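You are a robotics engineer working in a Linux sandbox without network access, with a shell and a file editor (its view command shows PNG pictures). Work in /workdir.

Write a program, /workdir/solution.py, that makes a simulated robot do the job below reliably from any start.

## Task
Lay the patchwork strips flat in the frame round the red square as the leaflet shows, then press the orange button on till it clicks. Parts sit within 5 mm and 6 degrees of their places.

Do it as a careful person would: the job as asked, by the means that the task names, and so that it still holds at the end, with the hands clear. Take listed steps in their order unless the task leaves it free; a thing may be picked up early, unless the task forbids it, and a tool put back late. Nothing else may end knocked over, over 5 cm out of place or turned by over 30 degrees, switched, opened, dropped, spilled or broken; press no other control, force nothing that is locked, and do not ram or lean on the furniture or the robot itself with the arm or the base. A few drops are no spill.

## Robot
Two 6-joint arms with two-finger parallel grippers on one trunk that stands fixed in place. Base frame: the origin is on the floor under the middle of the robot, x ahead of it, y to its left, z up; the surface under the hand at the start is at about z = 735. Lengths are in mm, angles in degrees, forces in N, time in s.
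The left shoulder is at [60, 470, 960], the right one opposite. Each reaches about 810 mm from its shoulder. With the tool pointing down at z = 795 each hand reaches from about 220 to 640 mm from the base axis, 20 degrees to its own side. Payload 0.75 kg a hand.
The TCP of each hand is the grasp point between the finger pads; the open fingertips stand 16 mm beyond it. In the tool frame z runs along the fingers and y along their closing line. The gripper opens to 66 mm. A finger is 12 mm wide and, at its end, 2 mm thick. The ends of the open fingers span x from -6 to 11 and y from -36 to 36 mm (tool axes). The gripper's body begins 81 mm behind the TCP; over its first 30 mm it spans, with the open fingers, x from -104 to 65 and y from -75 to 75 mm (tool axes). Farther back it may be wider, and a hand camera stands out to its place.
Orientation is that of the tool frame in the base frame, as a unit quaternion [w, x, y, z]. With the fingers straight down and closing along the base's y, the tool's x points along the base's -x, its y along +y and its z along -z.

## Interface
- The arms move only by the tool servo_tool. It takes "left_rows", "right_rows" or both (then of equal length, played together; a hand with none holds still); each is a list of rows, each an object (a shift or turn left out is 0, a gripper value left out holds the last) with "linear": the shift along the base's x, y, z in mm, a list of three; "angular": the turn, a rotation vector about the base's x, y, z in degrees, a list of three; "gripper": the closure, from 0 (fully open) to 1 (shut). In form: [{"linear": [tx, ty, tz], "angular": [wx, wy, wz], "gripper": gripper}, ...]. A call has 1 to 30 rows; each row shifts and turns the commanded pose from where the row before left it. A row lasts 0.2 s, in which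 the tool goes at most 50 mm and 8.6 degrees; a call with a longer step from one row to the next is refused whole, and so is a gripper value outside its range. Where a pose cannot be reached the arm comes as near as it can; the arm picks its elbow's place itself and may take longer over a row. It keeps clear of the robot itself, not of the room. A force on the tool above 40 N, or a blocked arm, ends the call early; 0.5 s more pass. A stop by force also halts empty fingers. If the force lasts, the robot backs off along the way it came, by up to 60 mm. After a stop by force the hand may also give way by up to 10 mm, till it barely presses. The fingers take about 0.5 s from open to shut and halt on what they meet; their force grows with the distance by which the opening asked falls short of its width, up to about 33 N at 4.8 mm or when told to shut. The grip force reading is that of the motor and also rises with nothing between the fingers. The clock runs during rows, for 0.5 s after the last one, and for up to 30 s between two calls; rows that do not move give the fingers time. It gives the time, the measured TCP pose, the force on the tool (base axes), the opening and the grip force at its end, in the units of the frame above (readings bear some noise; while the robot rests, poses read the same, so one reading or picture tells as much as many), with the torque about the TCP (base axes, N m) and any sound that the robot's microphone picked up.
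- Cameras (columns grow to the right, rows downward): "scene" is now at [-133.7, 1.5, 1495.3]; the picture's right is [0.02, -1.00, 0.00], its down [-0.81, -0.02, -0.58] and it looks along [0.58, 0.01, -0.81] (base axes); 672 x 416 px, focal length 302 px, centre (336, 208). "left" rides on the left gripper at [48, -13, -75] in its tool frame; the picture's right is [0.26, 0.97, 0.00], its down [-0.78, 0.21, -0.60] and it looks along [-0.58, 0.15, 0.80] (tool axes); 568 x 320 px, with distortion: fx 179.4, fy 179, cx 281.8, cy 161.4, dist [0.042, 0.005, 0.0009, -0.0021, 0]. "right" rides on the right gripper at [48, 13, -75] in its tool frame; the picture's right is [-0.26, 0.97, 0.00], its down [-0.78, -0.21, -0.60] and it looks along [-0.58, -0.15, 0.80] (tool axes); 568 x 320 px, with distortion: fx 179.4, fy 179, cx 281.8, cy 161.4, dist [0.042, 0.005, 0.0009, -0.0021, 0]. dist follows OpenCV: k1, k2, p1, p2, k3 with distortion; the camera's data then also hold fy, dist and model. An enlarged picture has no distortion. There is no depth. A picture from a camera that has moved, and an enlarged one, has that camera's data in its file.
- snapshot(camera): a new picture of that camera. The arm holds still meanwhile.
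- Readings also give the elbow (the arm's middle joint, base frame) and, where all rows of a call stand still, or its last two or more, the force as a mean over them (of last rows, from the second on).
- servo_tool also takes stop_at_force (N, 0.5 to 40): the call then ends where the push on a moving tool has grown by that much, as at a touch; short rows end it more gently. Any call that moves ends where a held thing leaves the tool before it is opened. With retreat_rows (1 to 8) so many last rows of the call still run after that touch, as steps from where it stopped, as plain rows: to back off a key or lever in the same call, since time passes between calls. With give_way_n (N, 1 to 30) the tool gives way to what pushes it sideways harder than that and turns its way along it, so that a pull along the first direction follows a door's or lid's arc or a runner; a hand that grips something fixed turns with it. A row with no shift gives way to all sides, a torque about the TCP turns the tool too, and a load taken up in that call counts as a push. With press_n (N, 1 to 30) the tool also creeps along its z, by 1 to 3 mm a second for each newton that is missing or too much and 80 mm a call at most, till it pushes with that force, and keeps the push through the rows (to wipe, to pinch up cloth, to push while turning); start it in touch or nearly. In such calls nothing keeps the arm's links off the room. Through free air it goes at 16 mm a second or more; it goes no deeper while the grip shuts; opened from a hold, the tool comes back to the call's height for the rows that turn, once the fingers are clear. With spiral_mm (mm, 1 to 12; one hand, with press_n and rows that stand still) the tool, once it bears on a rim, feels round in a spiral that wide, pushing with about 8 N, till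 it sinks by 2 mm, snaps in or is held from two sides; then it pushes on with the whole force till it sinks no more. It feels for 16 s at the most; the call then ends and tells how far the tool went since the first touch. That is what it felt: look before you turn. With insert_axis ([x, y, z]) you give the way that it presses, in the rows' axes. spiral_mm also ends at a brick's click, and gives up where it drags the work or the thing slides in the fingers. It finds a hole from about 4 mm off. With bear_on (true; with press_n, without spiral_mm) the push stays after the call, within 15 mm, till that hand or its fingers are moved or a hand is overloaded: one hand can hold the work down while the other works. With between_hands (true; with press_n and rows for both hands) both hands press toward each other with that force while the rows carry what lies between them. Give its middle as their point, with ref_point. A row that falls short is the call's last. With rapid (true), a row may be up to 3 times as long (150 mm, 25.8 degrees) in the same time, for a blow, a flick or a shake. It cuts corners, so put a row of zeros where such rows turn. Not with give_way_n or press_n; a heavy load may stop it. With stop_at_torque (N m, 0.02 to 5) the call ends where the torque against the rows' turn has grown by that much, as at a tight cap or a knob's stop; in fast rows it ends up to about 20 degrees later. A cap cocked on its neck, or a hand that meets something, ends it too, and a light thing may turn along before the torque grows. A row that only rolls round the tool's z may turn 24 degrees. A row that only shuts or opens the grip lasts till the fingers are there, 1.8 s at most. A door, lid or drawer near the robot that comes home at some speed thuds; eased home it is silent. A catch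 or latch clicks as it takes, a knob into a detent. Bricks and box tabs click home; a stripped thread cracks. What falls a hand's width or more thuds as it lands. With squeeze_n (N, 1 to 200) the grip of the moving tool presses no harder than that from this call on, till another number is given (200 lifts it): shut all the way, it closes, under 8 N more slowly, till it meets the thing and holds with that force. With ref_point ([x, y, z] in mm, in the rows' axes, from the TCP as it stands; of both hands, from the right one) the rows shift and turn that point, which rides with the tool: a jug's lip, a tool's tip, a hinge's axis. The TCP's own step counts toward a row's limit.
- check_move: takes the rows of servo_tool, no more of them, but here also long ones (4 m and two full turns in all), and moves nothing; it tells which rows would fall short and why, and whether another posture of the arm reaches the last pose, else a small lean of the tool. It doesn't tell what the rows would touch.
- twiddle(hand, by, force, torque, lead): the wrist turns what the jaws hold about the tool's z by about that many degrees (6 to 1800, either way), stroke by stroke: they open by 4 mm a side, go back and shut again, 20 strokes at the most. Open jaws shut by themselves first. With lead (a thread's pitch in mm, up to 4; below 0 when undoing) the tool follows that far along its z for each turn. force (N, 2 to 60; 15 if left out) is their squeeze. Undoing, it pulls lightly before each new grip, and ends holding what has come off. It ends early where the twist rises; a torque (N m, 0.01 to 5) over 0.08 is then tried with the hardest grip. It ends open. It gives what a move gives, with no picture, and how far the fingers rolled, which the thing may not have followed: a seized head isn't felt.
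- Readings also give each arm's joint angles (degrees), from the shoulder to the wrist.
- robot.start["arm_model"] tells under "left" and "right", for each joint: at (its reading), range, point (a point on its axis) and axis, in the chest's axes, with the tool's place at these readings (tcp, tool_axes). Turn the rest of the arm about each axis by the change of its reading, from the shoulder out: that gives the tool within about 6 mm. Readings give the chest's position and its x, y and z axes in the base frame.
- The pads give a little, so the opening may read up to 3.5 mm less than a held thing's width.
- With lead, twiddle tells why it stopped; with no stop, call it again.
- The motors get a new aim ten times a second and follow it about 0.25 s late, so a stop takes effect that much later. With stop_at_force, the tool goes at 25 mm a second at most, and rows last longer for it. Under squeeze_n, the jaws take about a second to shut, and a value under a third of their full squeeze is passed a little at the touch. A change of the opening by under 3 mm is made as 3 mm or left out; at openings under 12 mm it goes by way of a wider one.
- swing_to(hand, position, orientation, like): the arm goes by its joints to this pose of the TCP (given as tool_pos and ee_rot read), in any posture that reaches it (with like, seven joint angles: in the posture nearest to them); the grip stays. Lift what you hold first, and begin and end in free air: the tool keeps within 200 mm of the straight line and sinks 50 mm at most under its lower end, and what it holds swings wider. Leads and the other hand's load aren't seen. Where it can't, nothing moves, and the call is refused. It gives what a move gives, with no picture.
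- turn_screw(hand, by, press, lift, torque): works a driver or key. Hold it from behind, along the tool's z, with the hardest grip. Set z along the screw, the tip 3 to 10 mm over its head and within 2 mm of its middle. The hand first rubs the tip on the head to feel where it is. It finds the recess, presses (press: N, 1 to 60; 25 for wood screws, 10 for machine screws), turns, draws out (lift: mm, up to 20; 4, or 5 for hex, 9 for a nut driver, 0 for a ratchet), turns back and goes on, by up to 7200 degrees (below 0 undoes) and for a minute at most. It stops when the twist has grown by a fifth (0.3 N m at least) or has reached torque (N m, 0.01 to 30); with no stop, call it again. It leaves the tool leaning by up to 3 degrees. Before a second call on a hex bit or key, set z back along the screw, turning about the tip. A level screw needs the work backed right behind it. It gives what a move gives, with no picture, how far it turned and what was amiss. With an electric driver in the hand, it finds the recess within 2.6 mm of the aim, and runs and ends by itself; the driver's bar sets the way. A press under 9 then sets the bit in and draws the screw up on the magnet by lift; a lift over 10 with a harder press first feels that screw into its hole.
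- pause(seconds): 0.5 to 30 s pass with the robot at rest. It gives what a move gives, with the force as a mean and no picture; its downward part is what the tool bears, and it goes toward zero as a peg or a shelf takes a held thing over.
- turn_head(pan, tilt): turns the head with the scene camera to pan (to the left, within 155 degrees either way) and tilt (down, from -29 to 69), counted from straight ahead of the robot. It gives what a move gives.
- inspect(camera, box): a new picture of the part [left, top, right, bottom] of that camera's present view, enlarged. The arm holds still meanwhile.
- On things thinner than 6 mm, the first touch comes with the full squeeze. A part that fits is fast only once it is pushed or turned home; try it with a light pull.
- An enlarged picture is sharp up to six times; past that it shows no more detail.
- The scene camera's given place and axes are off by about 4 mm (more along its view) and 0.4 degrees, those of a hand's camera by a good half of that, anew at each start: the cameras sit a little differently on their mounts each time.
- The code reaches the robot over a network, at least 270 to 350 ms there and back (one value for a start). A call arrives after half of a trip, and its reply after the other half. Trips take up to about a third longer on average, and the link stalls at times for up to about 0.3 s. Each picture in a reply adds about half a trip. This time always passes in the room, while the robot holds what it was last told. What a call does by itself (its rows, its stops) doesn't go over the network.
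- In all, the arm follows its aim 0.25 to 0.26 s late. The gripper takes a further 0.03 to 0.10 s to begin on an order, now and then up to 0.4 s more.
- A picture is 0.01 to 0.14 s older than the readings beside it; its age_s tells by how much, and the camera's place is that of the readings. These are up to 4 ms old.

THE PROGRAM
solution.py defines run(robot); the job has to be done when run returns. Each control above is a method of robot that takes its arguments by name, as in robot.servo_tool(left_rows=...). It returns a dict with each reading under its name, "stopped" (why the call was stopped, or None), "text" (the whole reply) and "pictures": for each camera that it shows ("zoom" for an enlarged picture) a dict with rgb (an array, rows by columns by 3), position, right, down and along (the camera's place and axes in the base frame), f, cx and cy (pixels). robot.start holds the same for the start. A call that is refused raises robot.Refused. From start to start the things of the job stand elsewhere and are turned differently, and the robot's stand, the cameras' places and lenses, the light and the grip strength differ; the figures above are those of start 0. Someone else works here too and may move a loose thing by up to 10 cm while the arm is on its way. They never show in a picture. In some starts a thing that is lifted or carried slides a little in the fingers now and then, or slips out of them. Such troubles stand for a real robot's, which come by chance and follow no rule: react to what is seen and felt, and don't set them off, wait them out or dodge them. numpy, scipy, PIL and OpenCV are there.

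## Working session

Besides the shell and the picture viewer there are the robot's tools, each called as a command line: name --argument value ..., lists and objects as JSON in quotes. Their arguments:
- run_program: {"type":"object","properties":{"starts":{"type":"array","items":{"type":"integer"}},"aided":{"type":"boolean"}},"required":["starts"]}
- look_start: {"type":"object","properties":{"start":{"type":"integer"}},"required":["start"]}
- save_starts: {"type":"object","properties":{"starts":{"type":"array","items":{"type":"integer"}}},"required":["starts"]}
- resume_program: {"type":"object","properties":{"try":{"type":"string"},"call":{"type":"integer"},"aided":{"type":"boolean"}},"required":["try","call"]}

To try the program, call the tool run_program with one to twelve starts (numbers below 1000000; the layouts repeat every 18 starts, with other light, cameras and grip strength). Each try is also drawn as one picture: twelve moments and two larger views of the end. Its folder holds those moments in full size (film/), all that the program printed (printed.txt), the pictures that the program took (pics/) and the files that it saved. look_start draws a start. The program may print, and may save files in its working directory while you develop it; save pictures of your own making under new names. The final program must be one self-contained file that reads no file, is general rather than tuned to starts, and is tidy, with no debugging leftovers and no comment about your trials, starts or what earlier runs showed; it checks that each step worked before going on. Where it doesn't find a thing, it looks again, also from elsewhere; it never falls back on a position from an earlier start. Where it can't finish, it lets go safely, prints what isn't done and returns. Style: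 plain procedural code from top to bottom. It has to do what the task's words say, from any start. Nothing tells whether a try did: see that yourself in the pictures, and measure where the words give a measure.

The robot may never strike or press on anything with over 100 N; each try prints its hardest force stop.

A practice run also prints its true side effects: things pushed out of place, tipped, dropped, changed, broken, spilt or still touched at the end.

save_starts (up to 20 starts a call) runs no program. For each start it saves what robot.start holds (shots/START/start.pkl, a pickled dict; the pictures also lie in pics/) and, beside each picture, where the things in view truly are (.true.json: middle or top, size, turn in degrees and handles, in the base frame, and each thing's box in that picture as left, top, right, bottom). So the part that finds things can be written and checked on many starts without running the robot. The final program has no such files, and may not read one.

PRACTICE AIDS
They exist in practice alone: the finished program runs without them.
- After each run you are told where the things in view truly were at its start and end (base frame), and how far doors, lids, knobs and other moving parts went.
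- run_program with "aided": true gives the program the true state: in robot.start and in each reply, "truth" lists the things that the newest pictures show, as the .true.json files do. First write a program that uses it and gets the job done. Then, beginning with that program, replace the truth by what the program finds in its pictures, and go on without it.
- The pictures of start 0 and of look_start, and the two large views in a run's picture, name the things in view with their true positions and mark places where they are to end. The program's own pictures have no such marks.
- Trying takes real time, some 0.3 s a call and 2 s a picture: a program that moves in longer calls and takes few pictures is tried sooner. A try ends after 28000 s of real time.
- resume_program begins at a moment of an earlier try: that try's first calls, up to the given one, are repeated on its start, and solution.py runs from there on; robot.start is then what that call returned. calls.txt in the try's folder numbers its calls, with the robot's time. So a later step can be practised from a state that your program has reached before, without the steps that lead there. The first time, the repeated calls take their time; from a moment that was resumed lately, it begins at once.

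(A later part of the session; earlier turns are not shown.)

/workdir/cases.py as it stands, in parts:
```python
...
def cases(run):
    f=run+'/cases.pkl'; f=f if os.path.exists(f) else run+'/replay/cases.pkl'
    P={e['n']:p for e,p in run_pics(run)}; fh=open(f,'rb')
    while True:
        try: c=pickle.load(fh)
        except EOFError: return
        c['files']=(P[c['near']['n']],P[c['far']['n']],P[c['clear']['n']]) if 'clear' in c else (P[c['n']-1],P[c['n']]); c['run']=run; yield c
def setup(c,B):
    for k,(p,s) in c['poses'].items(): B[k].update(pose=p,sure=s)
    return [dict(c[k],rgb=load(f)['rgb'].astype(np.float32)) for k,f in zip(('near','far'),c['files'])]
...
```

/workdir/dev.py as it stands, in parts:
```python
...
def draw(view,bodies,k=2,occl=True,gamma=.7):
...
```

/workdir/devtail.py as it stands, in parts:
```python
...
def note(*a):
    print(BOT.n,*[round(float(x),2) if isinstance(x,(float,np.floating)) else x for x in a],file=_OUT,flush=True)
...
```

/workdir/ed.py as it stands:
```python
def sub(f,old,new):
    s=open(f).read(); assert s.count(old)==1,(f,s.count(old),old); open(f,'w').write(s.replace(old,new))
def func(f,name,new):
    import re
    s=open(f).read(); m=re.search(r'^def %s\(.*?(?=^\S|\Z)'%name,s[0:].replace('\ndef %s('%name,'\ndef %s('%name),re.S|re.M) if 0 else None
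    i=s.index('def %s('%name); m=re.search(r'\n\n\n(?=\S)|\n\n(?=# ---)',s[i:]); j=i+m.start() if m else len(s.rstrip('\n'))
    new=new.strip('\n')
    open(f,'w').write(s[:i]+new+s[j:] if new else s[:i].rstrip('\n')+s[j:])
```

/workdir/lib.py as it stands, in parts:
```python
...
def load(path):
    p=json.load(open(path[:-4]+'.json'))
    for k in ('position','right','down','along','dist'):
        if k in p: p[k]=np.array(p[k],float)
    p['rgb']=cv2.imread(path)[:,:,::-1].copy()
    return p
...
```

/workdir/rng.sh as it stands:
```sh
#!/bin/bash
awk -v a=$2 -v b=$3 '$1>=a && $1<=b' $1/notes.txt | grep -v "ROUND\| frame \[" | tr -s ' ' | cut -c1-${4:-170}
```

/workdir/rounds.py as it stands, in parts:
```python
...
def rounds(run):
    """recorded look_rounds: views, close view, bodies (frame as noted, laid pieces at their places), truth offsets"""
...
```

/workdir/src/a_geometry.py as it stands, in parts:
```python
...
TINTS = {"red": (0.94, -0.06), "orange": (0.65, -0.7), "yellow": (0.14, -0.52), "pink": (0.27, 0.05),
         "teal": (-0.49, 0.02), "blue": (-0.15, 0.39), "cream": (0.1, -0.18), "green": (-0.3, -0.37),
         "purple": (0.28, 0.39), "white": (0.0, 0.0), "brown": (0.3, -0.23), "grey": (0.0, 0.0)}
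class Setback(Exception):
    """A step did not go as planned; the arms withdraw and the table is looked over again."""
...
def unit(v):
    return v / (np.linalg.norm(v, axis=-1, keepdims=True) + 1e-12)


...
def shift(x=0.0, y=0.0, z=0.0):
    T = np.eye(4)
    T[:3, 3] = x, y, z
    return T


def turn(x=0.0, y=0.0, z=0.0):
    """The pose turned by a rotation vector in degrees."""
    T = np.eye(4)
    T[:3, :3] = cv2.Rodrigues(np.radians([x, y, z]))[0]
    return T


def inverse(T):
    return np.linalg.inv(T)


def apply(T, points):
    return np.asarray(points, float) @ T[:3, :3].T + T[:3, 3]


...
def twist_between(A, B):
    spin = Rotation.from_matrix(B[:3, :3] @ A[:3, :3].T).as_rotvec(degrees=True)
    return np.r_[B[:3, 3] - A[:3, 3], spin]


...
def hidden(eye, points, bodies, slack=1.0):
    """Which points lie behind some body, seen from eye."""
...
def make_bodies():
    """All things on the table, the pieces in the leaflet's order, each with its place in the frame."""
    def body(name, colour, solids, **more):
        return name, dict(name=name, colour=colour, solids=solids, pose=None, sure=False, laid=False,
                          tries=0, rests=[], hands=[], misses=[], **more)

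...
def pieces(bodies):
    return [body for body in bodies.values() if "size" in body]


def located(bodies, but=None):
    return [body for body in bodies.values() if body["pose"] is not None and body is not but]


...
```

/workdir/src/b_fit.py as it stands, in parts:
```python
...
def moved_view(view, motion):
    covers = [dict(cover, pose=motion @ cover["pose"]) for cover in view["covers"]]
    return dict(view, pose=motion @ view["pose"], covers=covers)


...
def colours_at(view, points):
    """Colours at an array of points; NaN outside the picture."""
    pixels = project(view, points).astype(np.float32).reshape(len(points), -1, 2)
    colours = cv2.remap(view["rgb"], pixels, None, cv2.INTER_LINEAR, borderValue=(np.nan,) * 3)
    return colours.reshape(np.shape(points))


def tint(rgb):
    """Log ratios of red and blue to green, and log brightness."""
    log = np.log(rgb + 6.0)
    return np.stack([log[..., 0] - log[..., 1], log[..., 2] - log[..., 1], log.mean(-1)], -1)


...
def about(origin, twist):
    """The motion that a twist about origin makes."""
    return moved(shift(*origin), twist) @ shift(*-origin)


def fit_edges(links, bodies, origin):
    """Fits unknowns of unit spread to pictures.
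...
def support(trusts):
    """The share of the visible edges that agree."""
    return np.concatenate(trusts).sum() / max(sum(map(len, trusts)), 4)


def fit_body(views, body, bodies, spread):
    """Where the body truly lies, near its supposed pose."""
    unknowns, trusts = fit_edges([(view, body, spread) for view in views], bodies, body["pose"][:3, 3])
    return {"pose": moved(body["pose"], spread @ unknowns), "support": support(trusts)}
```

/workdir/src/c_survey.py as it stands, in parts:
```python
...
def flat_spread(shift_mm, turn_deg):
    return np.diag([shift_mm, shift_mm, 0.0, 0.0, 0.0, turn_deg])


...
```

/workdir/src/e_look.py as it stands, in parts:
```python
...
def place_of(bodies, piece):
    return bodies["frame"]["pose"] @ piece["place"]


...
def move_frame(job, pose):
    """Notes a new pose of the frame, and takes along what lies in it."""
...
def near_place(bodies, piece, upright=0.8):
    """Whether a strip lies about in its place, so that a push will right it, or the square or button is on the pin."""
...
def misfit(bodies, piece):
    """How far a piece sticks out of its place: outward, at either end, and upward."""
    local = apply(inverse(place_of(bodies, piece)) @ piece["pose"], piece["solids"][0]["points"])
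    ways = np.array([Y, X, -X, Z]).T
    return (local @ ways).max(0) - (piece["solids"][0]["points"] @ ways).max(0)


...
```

```bash
cd /workdir && python3 - <<'E'
from ed import *
func('src/e_look.py','track_frame','''
def track_frame(job, view, least):
    """Follows a small shift of the frame, and returns the share of its edges that agree."""
    bodies, frame = job["bodies"], job["bodies"]["frame"]
    origin, spread = frame["pose"][:3, 3], flat_spread(7, 1.5)
    # The frame's edges are faint and look alike; the laid pieces tell which is which.
    links = [(view, body, spread) for body in located(bodies) if body is frame or body["laid"]]
    rough = about(origin, spread @ fit_edges(links, located(bodies), origin)[0])
    fit = fit_body([moved_view(view, inverse(rough))], frame, located(bodies), flat_spread(0.8, 0.3))
    note("    frame", twist_between(frame["pose"], rough @ fit["pose"])[[0, 1, 5]], fit["support"])  # dev
    unmoved = np.linalg.norm(twist_between(frame["pose"], rough @ fit["pose"])) < 2.5
    if fit["support"] < least * (0.78 if unmoved else 1):
        raise Setback("the frame is not where it was")
    move_frame(job, rough @ fit["pose"])
    return fit["support"]
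''')
E
cat > t51.py <<'E'
from cases import *
import dev
dev.note=lambda *a:None
for r in sys.argv[1:]:
    L={e['n']:e for e in pickle.load(open(r+'/log.pkl','rb'))}; rows=[]; C=[]
    for c in cases(r):
        t=[t for t in L[c['far']['n']]['out'].get('truth') or [] if t['name'].startswith('patchwork')]
        P=c['poses']['frame'][0]
        if t and np.abs(np.linalg.inv(P)@c['tool'][:,3])[:2].max()<131: C.append((c,P[:2,3]-t[0]['centre'][:2]))
    med=np.median([e for _,e in C],0); t0=time.time(); rng=np.random.default_rng(0)
    for i,(c,e) in enumerate(C):
        if np.linalg.norm(e-med)<2.5 and i%3: continue
        B=make_bodies(); near,far=setup(c,B); job=dict(bodies=B,arms=[dict(held=B[c['piece']] if c['held'] and c['piece'] else None)])
        for p in pieces(B): p['laid']=p['sure'] and near_place(B,p) and misfit(B,p).max()<5
        P=B['frame']['pose']; move_frame(job,shift(*(med-e)+rng.normal(size=2)*4*(i%2))@P)
        s=track_frame(job,far,0); rows.append([c['n'],*(e-med),*(B['frame']['pose'][:2,3]-P[:2,3]+e-med),s])
    R=np.array(rows); bad=np.linalg.norm(R[:,3:5],axis=1)>2
    print(r[5:],len(R),'rms',R[~bad,3:5].std(0),'sup',np.percentile(R[:,5],[0,50]),'t %.2f'%((time.time()-t0)/len(R)),R[bad].round(1).tolist())
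E
python3 t51.py runs/030_* > o1.txt 2>&1 & python3 t51.py runs/026_start{11,29,9} runs/027_start{20,223,26,333,41,460} > o2.txt 2>&1; wait; cat o1.txt o2.txt | cut -c1-300
```

```text
030_start36 22 rms [0.32 0.34] sup [0.62 0.67] t 0.45 []
030_start37 29 rms [0.3  0.31] sup [0.67 0.74] t 0.54 []
030_start39 30 rms [0.29 0.29] sup [0.72 0.77] t 0.41 []
030_start40 48 rms [0.29 0.45] sup [0.42 0.61] t 0.36 [[721.0, 11.6, 0.4, 11.5, 0.2, 0.5], [721.0, 11.6, 0.4, 11.5, 0.1, 0.5], [729.0, 11.8, 0.2, 11.6, 0.3, 0.5], [729.0, 11.8, 0.2, 11.6, 0.3, 0.5], [732.0, 11.9, 0.3, 11.6, 0.3, 0.5], [740.0, 11.6, 0.2, 11.6, 0.2, 0.5], [740.0, 11.6, 0.2, 11.6, 0.2,
030_start42 20 rms [0.3  0.23] sup [0.73 0.83] t 0.38 []
030_start43 23 rms [0.32 0.29] sup [0.69 0.75] t 0.44 []
030_start45 49 rms [0.35 0.37] sup [0.45 0.71] t 0.46 [[738.0, 14.4, -0.2, 14.4, -0.1, 0.5], [741.0, 7.5, -0.1, 14.4, -0.2, 0.5], [752.0, 7.3, 0.2, 7.4, 0.2, 0.5], [755.0, 7.4, 0.1, 7.5, 0.2, 0.5]]
030_start47 25 rms [0.25 0.3 ] sup [0.77 0.83] t 0.24 []
030_start48 37 rms [0.17 0.25] sup [0.73 0.8 ] t 0.41 []
030_start50 27 rms [0.23 0.25] sup [0.69 0.74] t 0.32 []
030_start53 52 rms [0.29 0.28] sup [0.73 0.78] t 0.16 []
030_start64 29 rms [0.23 0.3 ] sup [0.66 0.74] t 0.27 []
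026_start11 25 rms [0.29 0.31] sup [0.8  0.88] t 0.42 []
026_start29 24 rms [0.21 0.27] sup [0.79 0.87] t 0.48 []
026_start9 26 rms [0.18 0.5 ] sup [0.68 0.75] t 0.41 [[118.0, 0.5, -2.3, 0.5, -2.2, 0.8], [866.0, 0.5, -2.8, 0.5, -2.6, 0.8]]
027_start20 30 rms [0.33 0.4 ] sup [0.65 0.79] t 0.38 []
027_start223 30 rms [0.26 0.26] sup [0.57 0.67] t 0.38 [[444.0, 11.5, -0.1, 11.5, -0.1, 0.6]]
027_start26 25 rms [0.33 0.37] sup [0.64 0.74] t 0.44 []
027_start333 28 rms [0.54 0.27] sup [0.65 0.77] t 0.44 []
027_start41 32 rms [0.21 0.25] sup [0.58 0.71] t 0.49 []
027_start460 42 rms [0.25 0.35] sup [0.65 0.77] t 0.42 []
```

```bash
cd /workdir && python3 - <<'E'
from ed import *
sub('src/e_look.py','''    links = [(view, body, spread) for body in located(bodies) if body is frame or body["laid"]]
    rough = about(origin, spread @ fit_edges(links, located(bodies), origin)[0])
''','''    meant = [dict(body, pose=place_of(bodies, body)) if body["laid"] else body for body in located(bodies)]
    links = [(view, body, spread) for body in meant if body is frame or body["laid"]]
    rough = about(origin, spread @ fit_edges(links, meant, origin)[0])
''')
sub('src/e_look.py','flat_spread(0.8, 0.3))','flat_spread(1.0, 0.4))')
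E
sed -i "s/misfit(B,p).max()<5/misfit(B,p).max()<15/" t51.py
python3 t51.py runs/030_start{40,45,47,48,53,64} > o1.txt 2>&1 & python3 t51.py runs/026_start{11,29,9} runs/027_start{223,333,41,460} > o2.txt 2>&1; wait; cat o1.txt o2.txt | cut -c1-300; ./rng.sh runs/030_start40 700 735 170 | grep -v "miss\|look\|travel"
```

```text
030_start40 48 rms [0.29 0.52] sup [0.58 0.68] t 0.46 []
030_start45 49 rms [0.34 0.37] sup [0.57 0.7 ] t 0.44 []
030_start47 25 rms [0.25 0.3 ] sup [0.78 0.83] t 0.30 []
030_start48 37 rms [0.18 0.24] sup [0.73 0.81] t 0.38 []
030_start53 52 rms [0.29 0.28] sup [0.72 0.77] t 0.37 []
030_start64 29 rms [0.22 0.29] sup [0.67 0.74] t 0.29 []
026_start11 25 rms [0.28 0.31] sup [0.8  0.88] t 0.39 []
026_start29 24 rms [0.21 0.27] sup [0.79 0.87] t 0.39 []
026_start9 26 rms [0.17 0.27] sup [0.68 0.75] t 0.38 [[118.0, 0.5, -2.3, 0.5, -2.2, 0.8], [863.0, 0.2, -2.9, 0.3, -2.7, 0.8], [866.0, 0.5, -2.8, 0.5, -2.7, 0.8]]
027_start223 30 rms [0.31 0.26] sup [0.59 0.69] t 0.39 [[444.0, 11.5, -0.1, 11.5, -0.1, 0.6]]
027_start333 28 rms [0.55 0.26] sup [0.64 0.77] t 0.45 []
027_start41 32 rms [0.23 0.25] sup [0.56 0.72] t 0.45 []
027_start460 42 rms [0.25 0.37] sup [0.67 0.77] t 0.48 []
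705 > low 10.0 think [ 0.7 9.7 10.4] true [-1. 8.9 11. ] yaw 0.6 tilt 1 F [ 2.9 3.1 -0.3]
706 > snug think [ 0.2 -1.6 9.9] true [-0.8 -2.1 11. ] yaw 0.6 tilt 0 F [ 1.7 1.9 -1.6]
707 > easy think [ 1. -2.2 8.2] true [-0.8 -2.1 9. ] yaw 0.6 tilt 0 F [ 2.1 1.6 -2.3]
708 > free true [ 0.2 -2.1 0. ] yaw 0.6 tilt 0 F [ 4.2 4.8 -1.1]
715 AFTER cream 180 mm strip True [-0.8 0.5 -0.5 -0. ] 0.74
718 rival cream 180 mm strip 0.75 0.1 True [-9.5 0. 0. ] ERR [-0.9 -0.7 0. ] yaw -0.4 tilt 0/0
718 wide yellow 160 mm strip 0.88 [-12.2 0.5 0. 0. 0. -0. ] ERR [-0.7 -1.6 0. ] yaw -0.9 tilt 0/0
718 wide blue 140 mm strip 0.88 [-12.1 0.4 0. 0. 0. -0. ] ERR [-0. -0.4 0. ] yaw -0.7 tilt 0/0
718 wide pink 120 mm strip 0.83 [-12. 1.1 0. 0. 0. -0.1] ERR [ 0.3 -0.7 0. ] yaw -0.9 tilt 0/0
718 rival purple 120 mm strip 0.58 0.23 True [-12.7 0.3 0. ] ERR [-0.4 -0.5 0. ] yaw -0.7 tilt 0/0
718 weak green 100 mm strip 0.39 True
718 rival green 100 mm strip 0.39 0.33 True [-6.7 0.2 0. ] ERR [-0.6 -0.8 0. ] yaw -0.9 tilt 0/0
718 wide cream 80 mm strip 0.58 [ 7.7 1.8 0. 0. 0. -0.1] ERR [20.4 -0.4 0. ] yaw -1.0 tilt 0/0
718 weak cream 80 mm strip 0.58 False
718 weak teal 60 mm strip 0.38 False
718 wide yellow 40 mm strip 0.88 [-11.9 0.5 0. 0. 0. -0.2] ERR [-0. -1.3 0. ] yaw -0.7 tilt 0/0
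718 found teal 60 mm strip [380.4 -13.8 756. ] True 0.83 [1.2] ERR [-0. -0.4 0. ] yaw -0.8 tilt 0/0
718 found cream 80 mm strip [445. -4.8 775.2] False 0.58 [0.7 1. ] ERR [-14.4 -1.4 19.2] yaw -0.7 tilt 2/0
718 PLAN cream 80 mm strip left mat cost 4.02 direct inf grip [19.5 0. 21. ] slant 0 roll 0 [514.2 196.6]
721 SETBACK the cream 80 mm strip lies otherwise than it seemed
726 rival yellow 100 mm strip 0.7 0.11 True [-12.1 -0. 0. ] ERR [-13.5 -0.6 0. ] yaw -0.6 tilt 0/0
726 PLAN cream 80 mm strip left mat cost 10.0 direct inf grip [18.1 0. 14. ] slant 0 roll -90 [479. 211.2]
732 SETBACK the cream 80 mm strip is not where it should be
```

```bash
cd /workdir && cat > t52.py <<'E'
from rounds import *
def feats(v,piece,pose):
    pts=apply(pose,np.mgrid[-0.42:0.42:100j,-0.3:0.3:9j,0.5:1].reshape(3,-1).T*piece['size'])
    c=colours_at(v,pts); t=tint(c.reshape(10,-1,3).mean(1)); r=np.log(c[:,2]+6).reshape(10,10,9).std(1).mean(1); r2=np.log(c[:,2]+6).reshape(10,90).std(1)
    return np.r_[np.median(t,0)-np.r_[v['grey'],0],np.median(r),np.median(r2)]
for r in sys.argv[1:]:
    S={}; wood=None
    for i,R in enumerate(rounds(r)):
        if i%3 or R['n']>900: continue
        v=R['close'](); B=R['B']
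        if wood is None: wood=feats(v,B['cream 80 mm strip'],place_of(B,B['teal 60 mm strip']))
        for k in('cream 80','cream 180','yellow 160'):
            p=B[k+' mm strip']; t=R['true'].get(p['name'])
            if p['pose'] is None: S.setdefault('wood',[]).append(feats(v,p,place_of(B,p)))
            elif t and np.linalg.norm(t[0])<3: S.setdefault(k,[]).append(feats(v,p,place_of(B,p)))
    f=lambda a:' '.join('%.2f'%x for x in a-[0,0,wood[2],0,0])
    print(r[14:],'W0',f(wood),*['| %s %s'%(k[0]+k[-3:],f(np.median(S[k],0))) for k in('wood','cream 80','cream 180','yellow 160') if k in S])
E
python3 t52.py runs/030_start{36,37,39,40,42,43,45,48,50,64} > o1.txt 2>&1 & python3 t52.py runs/027_start{20,26,34,35,41,112,223,333,460,5072} > o2.txt 2>&1; wait; cat o1.txt o2.txt; ./rng.sh runs/027_start223 440 452 170 | grep -v "miss\|travel"
```

```text
36 W0 0.14 -0.24 0.00 0.01 0.03 | wood 0.16 -0.25 -0.26 0.04 0.10 | c 80 0.09 -0.17 0.05 0.12 0.12 | c180 0.10 -0.18 -0.01 0.08 0.10 | y160 0.14 -0.53 -0.09 0.06 0.18
37 W0 0.16 -0.27 0.00 0.01 0.03 | wood 0.17 -0.26 -0.60 0.03 0.12 | c 80 0.10 -0.19 0.09 0.12 0.13 | c180 0.12 -0.18 -0.29 0.08 0.11 | y160 0.16 -0.57 -0.12 0.06 0.21
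39 W0 0.15 -0.23 0.00 0.01 0.04 | wood 0.16 -0.25 -0.18 0.04 0.12 | c 80 0.09 -0.17 0.11 0.14 0.14 | c180 0.10 -0.18 0.09 0.09 0.12 | y160 0.15 -0.56 -0.06 0.08 0.22
40 W0 0.13 -0.23 0.00 0.01 0.03 | wood 0.15 -0.25 -0.17 0.04 0.09 | c 80 0.09 -0.16 0.05 0.14 0.15 | c180 0.10 -0.17 0.01 0.09 0.12 | y160 0.21 -0.33 -0.57 0.07 0.35
42 W0 0.15 -0.23 0.00 0.01 0.04 | wood 0.16 -0.23 -0.25 0.03 0.14 | c 80 0.09 -0.17 0.16 0.12 0.12 | c180 0.10 -0.17 0.16 0.08 0.11 | y160 0.14 -0.53 0.03 0.06 0.18
43 W0 0.14 -0.23 0.00 0.01 0.03 | wood 0.15 -0.23 -0.42 0.03 0.13 | c 80 0.08 -0.17 0.03 0.13 0.14 | c180 0.10 -0.17 -0.01 0.09 0.12 | y160 0.13 -0.56 -0.11 0.07 0.23
45 W0 0.14 -0.23 0.00 0.02 0.04 | wood 0.15 -0.23 -0.34 0.04 0.13 | c 80 0.08 -0.16 0.09 0.11 0.12 | y160 0.13 -0.50 -0.00 0.06 0.16
48 W0 0.14 -0.23 0.00 0.01 0.03 | wood 0.16 -0.23 -0.25 0.03 0.13 | c 80 0.09 -0.17 0.04 0.12 0.13
50 W0 0.14 -0.24 0.00 0.01 0.03 | wood 0.16 -0.25 -0.20 0.04 0.12 | c 80 0.09 -0.18 0.06 0.15 0.15 | c180 0.10 -0.18 -0.00 0.10 0.12 | y160 0.14 -0.58 -0.10 0.08 0.23
64 W0 0.14 -0.24 0.00 0.01 0.03 | wood 0.16 -0.26 -0.28 0.03 0.11 | c 80 0.09 -0.17 0.06 0.13 0.14 | c180 0.10 -0.18 0.01 0.09 0.12 | y160 0.14 -0.56 -0.08 0.07 0.21
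20 W0 0.14 -0.23 0.00 0.01 0.03 | wood 0.15 -0.23 -0.26 0.03 0.13 | c 80 0.09 -0.16 0.03 0.12 0.13 | y160 0.13 -0.52 -0.09 0.08 0.19
26 W0 0.15 -0.23 0.00 0.01 0.04 | wood 0.16 -0.24 -0.22 0.03 0.13 | c 80 0.10 -0.17 0.04 0.14 0.14 | c180 0.11 -0.18 0.03 0.09 0.11 | y160 0.15 -0.56 -0.08 0.07 0.22
34 W0 0.13 -0.21 0.00 0.02 0.04 | wood 0.16 -0.22 -0.21 0.04 0.15 | c 80 0.08 -0.15 0.07 0.12 0.13 | c180 0.11 -0.19 0.26 0.08 0.10 | y160 0.13 -0.51 -0.02 0.08 0.20
35 W0 0.15 -0.23 0.00 0.01 0.03 | wood 0.16 -0.23 -0.28 0.03 0.11 | c 80 0.10 -0.17 0.11 0.12 0.12 | c180 0.10 -0.18 0.16 0.08 0.10 | y160 0.14 -0.51 0.02 0.06 0.16
41 W0 0.12 -0.22 0.00 0.01 0.03 | wood 0.14 -0.22 -0.33 0.03 0.14 | c 80 0.08 -0.16 0.04 0.12 0.13 | c180 0.08 -0.16 0.03 0.08 0.11 | y160 0.12 -0.53 -0.10 0.06 0.19
112 W0 0.14 -0.25 0.00 0.01 0.04 | wood 0.16 -0.26 -0.45 0.03 0.09 | c 80 0.09 -0.18 0.04 0.12 0.13 | c180 0.10 -0.19 -0.16 0.08 0.11 | y160 0.14 -0.55 -0.09 0.06 0.18
223 W0 0.13 -0.23 0.00 0.01 0.04 | wood 0.15 -0.25 -0.52 0.03 0.14 | c 80 0.08 -0.17 0.05 0.12 0.13 | c180 0.09 -0.18 0.05 0.08 0.11 | y160 0.13 -0.53 -0.06 0.06 0.20
333 W0 0.13 -0.23 0.00 0.01 0.04 | wood 0.15 -0.24 -0.35 0.03 0.13 | c 80 0.08 -0.16 0.03 0.12 0.13 | c180 0.10 -0.17 0.00 0.08 0.11 | y160 0.13 -0.53 -0.10 0.06 0.19
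460 W0 0.14 -0.23 0.00 0.02 0.04 | wood 0.15 -0.23 -0.48 0.04 0.15 | c 80 0.08 -0.17 0.04 0.14 0.14
5072 W0 0.14 -0.24 0.00 0.01 0.04 | wood 0.16 -0.25 -0.21 0.04 0.09 | c 80 0.09 -0.17 0.07 0.11 0.12 | c180 0.10 -0.18 0.02 0.08 0.10 | y160 0.13 -0.50 -0.06 0.06 0.14
440 look [-3.4 3.2 0.7 -0.2 0.8 1.6] marks 0.74/153 fing 0.00/0 piece 0.90/18 0.00/0 g 0 [0.9, 0.95] [ 0.2 0.1 -0.2 -0. -0.1 -0. ] ERR [-0.1 -0.4 -1.6] yaw 0.2 tilt 4/4
444 look [-0.7 -0.1 0.1 -0. 0. 0.1] marks 0.55/142 fing 0.00/0 piece 0.91/18 0.00/0 g 0 [0.91, 0.97] [-0. 0. -0.2 -0. 0. -0. ] ERR [-0.3 -0.2 -2.5] yaw -0.3 tilt 0/0
445 > low 7.6 think [ 0.5 12.4 7.4] true [12.5 12.1 9. ] yaw 0.5 tilt 0 F [ -5.4 -11.9 -0.8]
446 > snug think [ 0.5 -1.5 10.3] true [12.6 -0.9 12. ] yaw 0.5 tilt 0 F [ 3.2 5.5 -2.1]
448 > easy think [-0.4 -0.9 7.9] true [10.6 -0.9 10. ] yaw 0.5 tilt 0 F [ -4.5 -11.9 -1.4]
449 > free true [11.6 -0.9 0. ] yaw 0.5 tilt 0 F [3.4 8.8 0.2]
```

```bash
cd /workdir && cat > t53.py <<'E'
from cases import *
for r in sys.argv[1:]:
    rng=np.random.default_rng(0); G=[];H=[]
    for i,c in enumerate(cases(r)):
        P=c['poses']['frame'][0]
        if np.abs(np.linalg.inv(P)@c['tool'][:,3])[:2].max()>131 or (i%4 and c['n']!=444) or c['n']>715: continue
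        B=make_bodies(); near,far=setup(c,B); job=dict(bodies=B,arms=[dict(held=B[c['piece']] if c['held'] and c['piece'] else None)]); frame=B['frame']
        for p in pieces(B): p['laid']=p['sure'] and near_place(B,p) and misfit(B,p).max()<15
        if c['n']==444 and '223' in r: P=shift(-11.5)@P
        out=[]
        for off in (0,1):
            a=rng.uniform(0,360); move_frame(job,shift(*apply(turn(z=a),off*rng.uniform(6,12)*X))@P)
            meant=[dict(b,pose=place_of(B,b)) if b['laid'] else b for b in located(B)]; res=[]
            for sp in (flat_spread(1,.4),flat_spread(7,1.5)):
                u,t=fit_edges([(far,b,sp) for b in meant if b is frame or b['laid']],meant,frame['pose'][:3,3]); res.append(((sp@u)[:2],support(t),sum(map(len,t))))
            if np.linalg.norm(res[0][0]-res[1][0])>2: (H if off else G).append((c['n'],round(float(res[1][1]-res[0][1]),2),res[0][2],res[1][2]))
    print(r,'false gains',G,'true gains',sorted(h[1] for h in H))
E
python3 t53.py runs/027_start{223,41} > o1.txt 2>&1 & python3 t53.py runs/030_start{45,40} > o2.txt 2>&1; wait; cat o1.txt o2.txt
```

```text
runs/027_start223 false gains [] true gains [0.08, 0.18, 0.19, 0.2, 0.25, 0.28, 0.35, 0.53]
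runs/027_start41 false gains [] true gains [0.09, 0.11, 0.12, 0.14, 0.17, 0.18, 0.2, 0.2, 0.22, 0.22, 0.26, 0.33, 0.33]
runs/030_start45 false gains [(698, 0.2, 479, 479)] true gains [0.2, 0.2, 0.22, 0.22, 0.23, 0.23, 0.24, 0.25, 0.27, 0.28]
runs/030_start40 false gains [] true gains [-0.02, 0.01, 0.03, 0.07, 0.08, 0.1, 0.1, 0.15, 0.17, 0.24, 0.3, 0.33]
```

View /workdir/runs/027_start223/look0444.jpg

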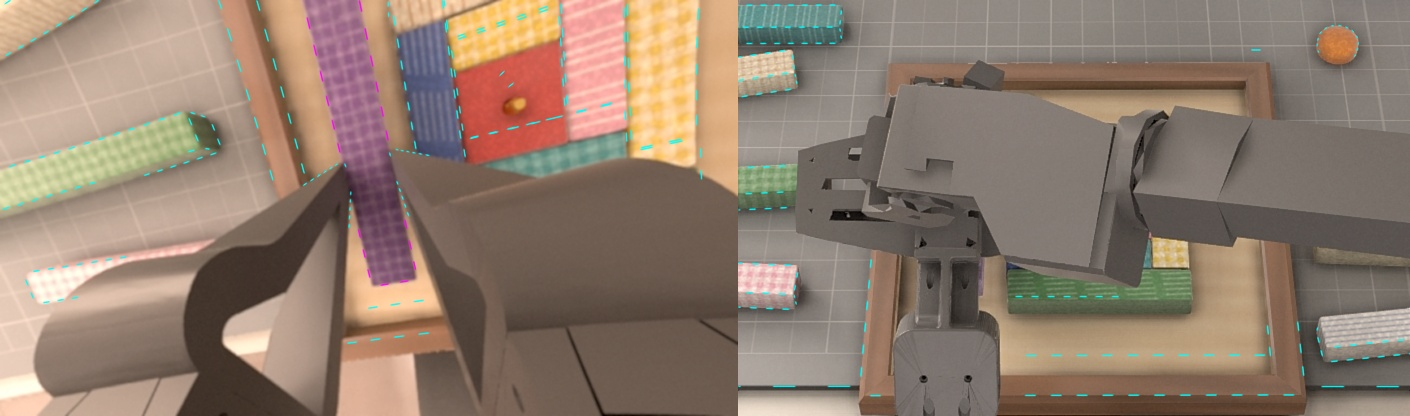

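```bash
cd /workdir && cat > t54.py <<'E'
from cases import *
S={}
for r in sorted(glob.glob('runs/030_*')+glob.glob('runs/027_*')):
    for i,c in enumerate(cases(r)):
        if not c['piece'] or c['held'] or c['doubt']<1 or 'strip' not in c['piece'] or not c['poses'][c['piece']][1]: continue
        B=make_bodies(); p=B[c['piece']]; p['pose']=c['poses'][c['piece']][0]; eye=c['far']['pose'][:3,3]; d=unit(apply(inverse(p['pose']),eye))
        if abs(d[1])<.45: continue
        near,far=setup(c,B); out=[]
        for y,z in((np.sign(d[1])*.5,.05),(0,.5)):
            pts=apply(p['pose'],np.linspace([-.4,y,z],[.4,y,z],30)*p['size']); ok=~hidden(eye,pts,far['covers']+located(B,but=p))
            if ok.sum()>8: out+=list(np.nanmedian(tint(colours_at(far,pts[ok]))[:,:2],0)-far['grey'])
        if len(out)==4: S.setdefault(p['name'],[]).append(out)
for k in sorted(S):
    own=np.array(TINTS[k.split()[0]])+1e-6; a=np.array(S[k]); sh=a[:,:2]@own/(own@own)
    print(k[:11],len(a),'side',np.median(a[:,:2],0),'top',np.median(a[:,2:],0),'share',np.percentile(sh,[10,50,90]).round(1),'aside %.2f of %.2f'%(np.median(np.linalg.norm(a[:,:2]-sh[:,None]*own,axis=1)),.04+.14*np.linalg.norm(own)))
E
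python3 t54.py; ls runs/030_start53/pics | sort -n | head -12
```

```text
blue 140 mm 20 side [-0.16  0.35] top [-0.15  0.37] share [0.8 0.9 1.2] aside 0.02 of 0.10
blue 80 mm  20 side [-0.15  0.32] top [-0.16  0.38] share [0.7 0.8 1.1] aside 0.03 of 0.10
cream 180 m 36 side [ 0.11 -0.15] top [ 0.09 -0.17] share [0.6 0.9 1. ] aside 0.02 of 0.07
cream 80 mm 21 side [ 0.07 -0.14] top [ 0.09 -0.16] share [0.7 0.7 0.8] aside 0.01 of 0.07
green 100 m 9 side [-0.25 -0.24] top [-0.33 -0.34] share [0.6 0.7 0.9] aside 0.03 of 0.11
green 200 m 20 side [-0.29 -0.28] top [-0.33 -0.34] share [0.8 0.9 0.9] aside 0.05 of 0.11
pink 120 mm 31 side [0.22 0.04] top [0.19 0.04] share [0.5 0.8 1.2] aside 0.01 of 0.08
pink 60 mm  12 side [0.3 0.1] top [0.32 0.09] share [1.  1.2 1.3] aside 0.04 of 0.08
purple 120  20 side [0.19 0.32] top [0.27 0.4 ] share [0.6 0.8 0.9] aside 0.03 of 0.11
purple 180  16 side [0.25 0.44] top [0.25 0.38] share [1.  1.  1.1] aside 0.04 of 0.11
teal 160 mm 19 side [-0.52  0.03] top [-0.53  0.02] share [1.  1.1 1.1] aside 0.01 of 0.11
teal 60 mm  23 side [-0.38  0.02] top [-0.47  0.02] share [0.7 0.8 0.9] aside 0.01 of 0.11
white 140 m 14 side [-0.07  0.09] top [-0.01  0.01] share [-1928.   9686.2 18733.2] aside 0.12 of 0.04
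yellow 100  22 side [ 0.1  -0.28] top [ 0.11 -0.39] share [0.5 0.6 1. ] aside 0.01 of 0.12
yellow 160  16 side [ 0.05 -0.17] top [ 0.13 -0.46] share [0.3 0.3 1.3] aside 0.01 of 0.12
yellow 40 m 11 side [ 0.09 -0.27] top [ 0.13 -0.47] share [0.5 0.5 1.1] aside 0.01 of 0.12
000_left.json
000_left.png
000_right.json
000_right.png
000_scene.json
000_scene.png
005_scene.json
005_scene.png
006_zoom.json
006_zoom.png
007_zoom.json
007_zoom.png
```

```bash
cd /workdir && cat > t55.py <<'E'
from rounds import *
for R in rounds('runs/030_start45'):
    if R['n'] in(720,735):
        v=R['close'](); B=R['B']; p=B['yellow 160 mm strip']
        for z in (4,8,12,16): print(R['n'],z,tint(colours_at(v,apply(place_of(B,p),np.linspace([-60,-5,z],[60,-5,z],30))).mean(0))[:2]-v['grey'])
R=next(rounds('runs/030_start53')); V=R['views']()
cv2.imwrite('pics/m.png',np.hstack([draw(v,[],1.35) for v in V]))
E
python3 t55.py; cat t5.py
```

```text
720 4 [ 0.16 -0.96]
720 8 [ 0.16 -1.08]
720 12 [ 0.16 -1.07]
720 16 [ 0.16 -1.09]
735 4 [ 0.13 -0.36]
735 8 [ 0.13 -0.31]
735 12 [ 0.23 -0.16]
735 16 [ 0.15 -0.1 ]
from dev import *
import dev; dev.note=lambda *a: None
ims=[]; WW={}
for s in map(int,sys.argv[1:]) if sys.argv[1:] else range(18):
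    fs=sorted(glob.glob(f'runs/00{4 if s<9 else 7}_start{s}/pics/*zoom.png')); fs=fs[1:] if s<9 else fs[:3]
    V=[as_view(load(fs[k])) for k in (0,2,1)]; TB={b['name']:b for b in truth_bodies(shot_truth(s))}
    t0=time.time(); B=make_bodies()
    plan=plan_view(V); g=np.median(plan['tints'][plan['seen']],0)[:2]
    for v in V: v['grey']=g
    C,sup=find_mat(V,plan,B); e0=V[0]['pose']
    for v in V: v['pose']=C@v['pose']
    g=mat_grey(V[0],B)
    for v in V: v['grey']=g
    plan=plan_view(V)
    B['frame']['pose']=find_frame(V,plan,B); B['frame']['sure']=True; B['leaflet']['pose']=find_leaflet(plan,B)
    A=TB['frame']['pose']@inverse(B['frame']['pose']); A=shift(*(TB['frame']['pose']-B['frame']['pose'])[:3,3])
    msg=[]
    for p in sorted(pieces(B),key=lambda p:(p['colour'] in('white','cream'),-p['size'][0])):
        f=find_piece(V,plan,B,p,located(B)); n=f"{p['colour']} {int(p['size'][0])}"
        if not f: msg.append(n+' MISSING'); continue
        p.update(pose=f['pose'],sure=f['sure']); tilt=np.degrees(np.arccos(min(1,f['pose'][2,2])))
        d=(A@f['pose']-TB[n]['pose'])[:3,3] if n in TB else np.zeros(3); tt=TB[n]['tilt'] if n in TB else 0
        if np.linalg.norm(d)>7 or abs(tilt-tt)>12 or (f['sure'] and tt>2) or f['merit']<.8 or (len(f['all'])>1 and f['all'][-1]-f['all'][-2]<.2): msg.append(f"{n} d{d.round()} tilt {tilt:.0f}/{tt} {f['sure']} sup {f['support']:.2f} sc {f['score']:.2f} {np.array(f['all'])}")
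    print(s,'%.2f'%sup,twist_between(e0,V[0]['pose']).round(1),(inverse(B['frame']['pose'])@B['mat']['pose'])[:2,3],'%.0fs'%(time.time()-t0)); [print('     ',m) for m in msg]
    ims.append(draw(V[2],located(B),1)[:340]); WW[s]=(B,V[0]['pose'],g)
mont(ims[-9:],3,'pics/m.png')
for s in WW: pickle.dump(WW[s],open(f'shots/{s}/W.pkl','wb'))
```

View /workdir/pics/m.png

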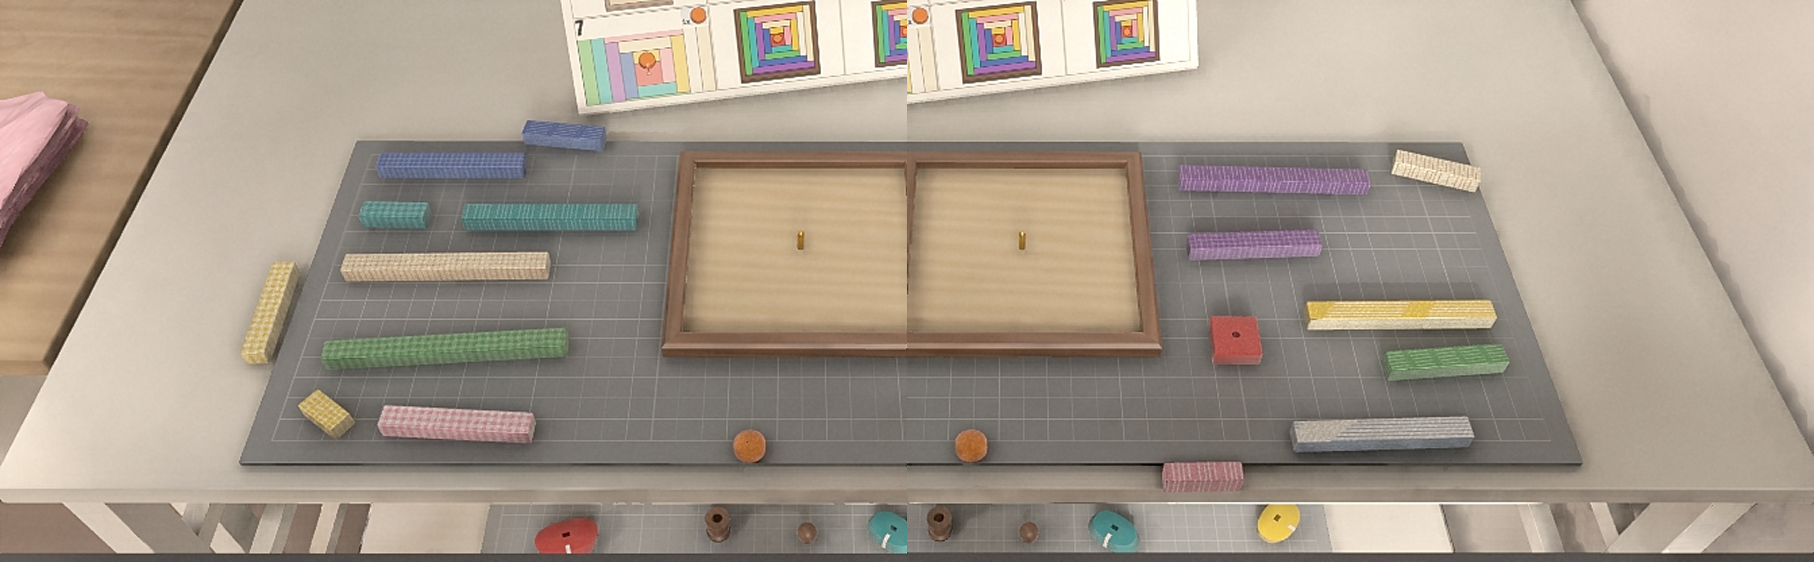

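View /workdir/runs/030_start45/look0717.jpg

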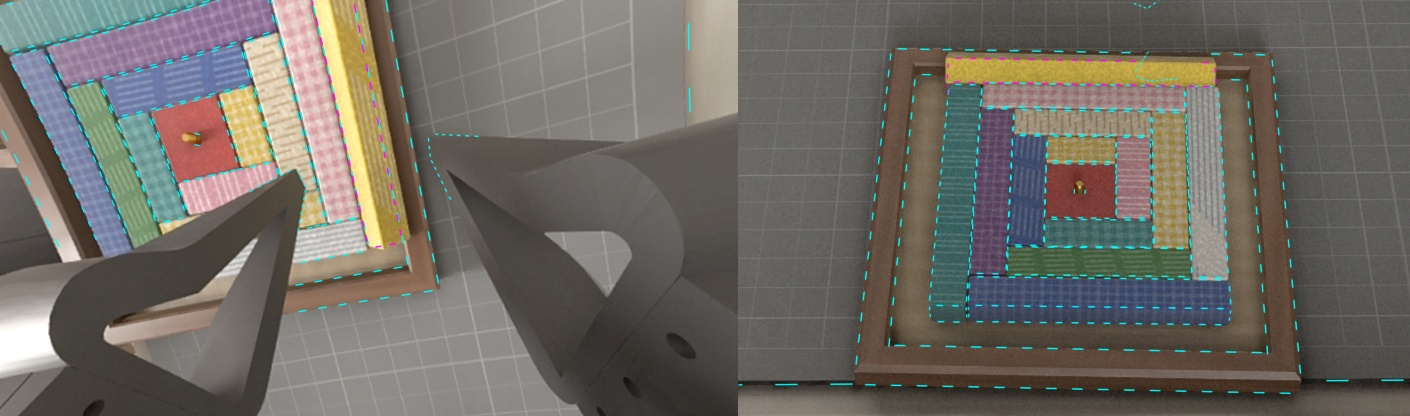

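```bash
cd /workdir && cat > t56.py <<'E'
from cases import *
n=0
for r in sorted(glob.glob('runs/02[4-9]_*')+glob.glob('runs/030_*')):
    last=None
    try: C=list(cases(r))
    except Exception as e: continue
    for c in C:
        if not c['piece'] or c['held'] or 'strip' not in c['piece'] or not c['truth'] or c['n']==last: continue
        last=c['n']; B=make_bodies()
        for k,(p,s) in c['poses'].items(): B[k].update(pose=p,sure=s)
        p=B[c['piece']]
        if near_place(B,p,-1):
            n+=1
            if c['truth']['tilt']>3: print(r[5:],c['n'],c['piece'][:10],c['doubt'],c['truth']['tilt'],apply(inverse(place_of(B,p)),np.array(c['truth']['centre'])+c['off']).round(),end=' | ')
print(n)
E
python3 t56.py
```

```text
024_start10 569 pink 120 m 0.7 9 [-0.  0.  9.] | 024_start10 588 pink 120 m 0.7 8 [-2.  1.  9.] | 024_start10 622 pink 120 m 0.7 90 [-5.  4.  2.] | 024_start10 630 pink 120 m 2.0 90 [-5.  4.  2.] | 024_start10 638 pink 120 m 2.0 90 [-5.  4.  2.] | 024_start10 641 pink 120 m 0.7 90 [-5.  4.  2.] | 024_start2 435 yellow 100 0.7 90 [-2. 12.  2.] | 024_start2 454 yellow 100 0.7 90 [-3. -3.  2.] | 024_start2 462 yellow 100 2.0 90 [-3. -3.  2.] | 024_start2 470 yellow 100 2.0 90 [-3. -3.  2.] | 024_start2 473 yellow 100 0.7 90 [-3. -3.  2.] | 024_start2 495 yellow 100 0.7 90 [ 2. -1.  2.] | 024_start2 503 yellow 100 2.0 90 [ 2. -1.  2.] | 024_start2 506 yellow 100 0.7 90 [ 2. -1.  2.] | 024_start2 551 yellow 100 0.7 90 [ 0. -2.  2.] | 024_start2 559 yellow 100 2.0 90 [ 0. -2.  2.] | 024_start2 567 yellow 100 2.0 90 [ 0. -2.  2.] | 024_start2 570 yellow 100 0.7 90 [ 0. -2.  2.] | 024_start2 650 yellow 100 0.7 180 [-0.  1.  0.] | 024_start2 714 purple 120 0.7 9 [-0.  2.  9.] | 024_start2 735 purple 120 0.7 90 [-0.  5.  2.] | 024_start2 743 purple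 120 2.0 90 [-0.  5.  2.] | 024_start2 746 purple 120 0.7 90 [-0.  5.  2.] | 024_start2 770 purple 120 0.7 90 [-0. -3.  2.] | 024_start2 778 purple 120 2.0 90 [-0. -3.  2.] | 024_start2 786 purple 120 2.0 90 [-0. -3.  2.] | 024_start2 789 purple 120 0.7 90 [-0. -3.  2.] | 024_start2 813 purple 120 0.7 90 [1. 1. 2.] | 024_start2 821 purple 120 2.0 90 [1. 1. 2.] | 024_start2 825 purple 120 0.7 90 [1. 1. 2.] | 024_start2 849 purple 120 0.7 90 [ 2. -3.  2.] | 024_start2 857 purple 120 2.0 90 [ 2. -3.  2.] | 024_start2 865 purple 120 2.0 90 [ 2. -3.  2.] | 024_start2 868 purple 120 0.7 90 [ 2. -3.  2.] | 024_start2 895 purple 120 0.7 90 [3. 1. 2.] | 025_start14 589 yellow 100 0.7 12 [-1. -0. 10.] | 025_start14 591 yellow 100 0.7 12 [-1. -0. 10.] | 025_start14 599 yellow 100 2.0 12 [-1.  0. 10.] | 025_start14 601 yellow 100 2.0 12 [-1.  0. 10.] | 025_start14 604 yellow 100 0.7 12 [-1.  0. 10.] | 025_start14 606 yellow 100 0.7 12 [-1.  0. 10.] | 025_start14 624 yellow 100 0.7 11 [ 4. -1.  9.] | 025_start14 626 yellow 100 0.7 11 [ 4. -1.  9.] | 025_start14 634 yellow 100 2.0 11 [ 4. -1.  9.] | 025_start14 636 yellow 100 2.0 11 [ 4. -1.  9.] | 025_start14 639 yellow 100 0.7 11 [ 4. -1.  9.] | 025_start14 641 yellow 100 0.7 11 [ 4. -1.  9.] | 025_start7 449 yellow 100 0.7 51 [2. 4. 4.] | 025_start7 451 yellow 100 0.7 51 [2. 4. 4.] | 025_start7 459 yellow 100 2.0 51 [2. 4. 4.] | 025_start7 461 yellow 100 2.0 51 [2. 4. 4.] | 025_start8 396 yellow 100 0.7 11 [-3. -0.  9.] | 025_start8 398 yellow 100 0.7 11 [-3. -0.  9.] | 025_start8 406 yellow 100 2.0 11 [-3.  1.  9.] | 025_start8 408 yellow 100 2.0 11 [-3.  1.  9.] | 025_start8 411 yellow 100 0.7 11 [-3.  1.  9.] | 025_start8 413 yellow 100 0.7 11 [-3.  1.  9.] | 027_start223 649 blue 140 m 0.7 180 [-2. -1.  0.] | 027_start30 454 yellow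 100 0.7 12 [-3.  4. 10.] | 027_start30 460 yellow 100 2.0 12 [-3.  4. 10.] | 027_start30 463 yellow 100 0.7 12 [-3.  4. 10.] | 027_start41 609 yellow 160 0.7 20 [0. 2. 7.] | 027_start41 629 yellow 160 0.7 21 [ 1. -1.  5.] | 027_start41 649 yellow 160 0.7 24 [ 2. -1.  5.] | 027_start41 668 yellow 160 0.7 17 [-1. -1.  5.] | 027_start41 674 yellow 160 2.0 17 [-1. -1.  5.] | 030_start37 707 yellow 160 0.7 13 [2. 0. 6.] | 030_start37 713 yellow 160 2.0 13 [ 2. -0.  6.] | 030_start43 637 blue 140 m 0.7 180 [-2. -1.  0.] | 030_start45 717 yellow 160 0.7 38 [-2.  2.  7.] | 030_start53 289 pink 60 mm 0.7 90 [139. 107. -11.] | 030_start53 383 pink 60 mm 0.7 90 [139. 108. -11.] | 030_start53 389 pink 60 mm 2.0 90 [139. 108. -11.] | 030_start53 392 pink 60 mm 0.7 90 [139. 108. -11.] | 030_start53 417 pink 60 mm 0.7 90 [139. 108. -11.] | 030_start53 643 pink 60 mm 0.7 90 [139. 108. -11.] | 030_start53 760 cream 80 m 0.7 14 [0. 2. 9.] | 030_start53 855 pink 60 mm 0.7 90 [142. 108. -11.] | 030_start53 942 cream 80 m 0.7 15 [ 0. -1. 10.] | 030_start53 1019 cream 80 m 0.7 13 [2. 0. 9.] | 030_start53 1040 cream 80 m 0.7 13 [ 2. -1.  9.] | 030_start53 1060 cream 80 m 0.7 13 [ 4. -1.  9.] | 030_start53 1066 cream 80 m 2.0 13 [ 4. -1.  9.] | 030_start53 1070 cream 80 m 0.7 13 [1. 3. 8.] | 030_start53 1257 pink 60 mm 0.7 90 [143. 108. -11.] | 030_start53 1309 pink 60 mm 0.7 90 [143. 109. -11.] | 030_start53 1349 teal 60 mm 0.7 21 [ 3.  4. 10.] | 030_start53 1416 teal 60 mm 2.0 23 [-1.  6. 11.] | 030_start53 1514 teal 60 mm 0.7 22 [-2.  3. 10.] | 030_start53 1582 pink 60 mm 0.7 90 [143. 108. -11.] | 1049
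```

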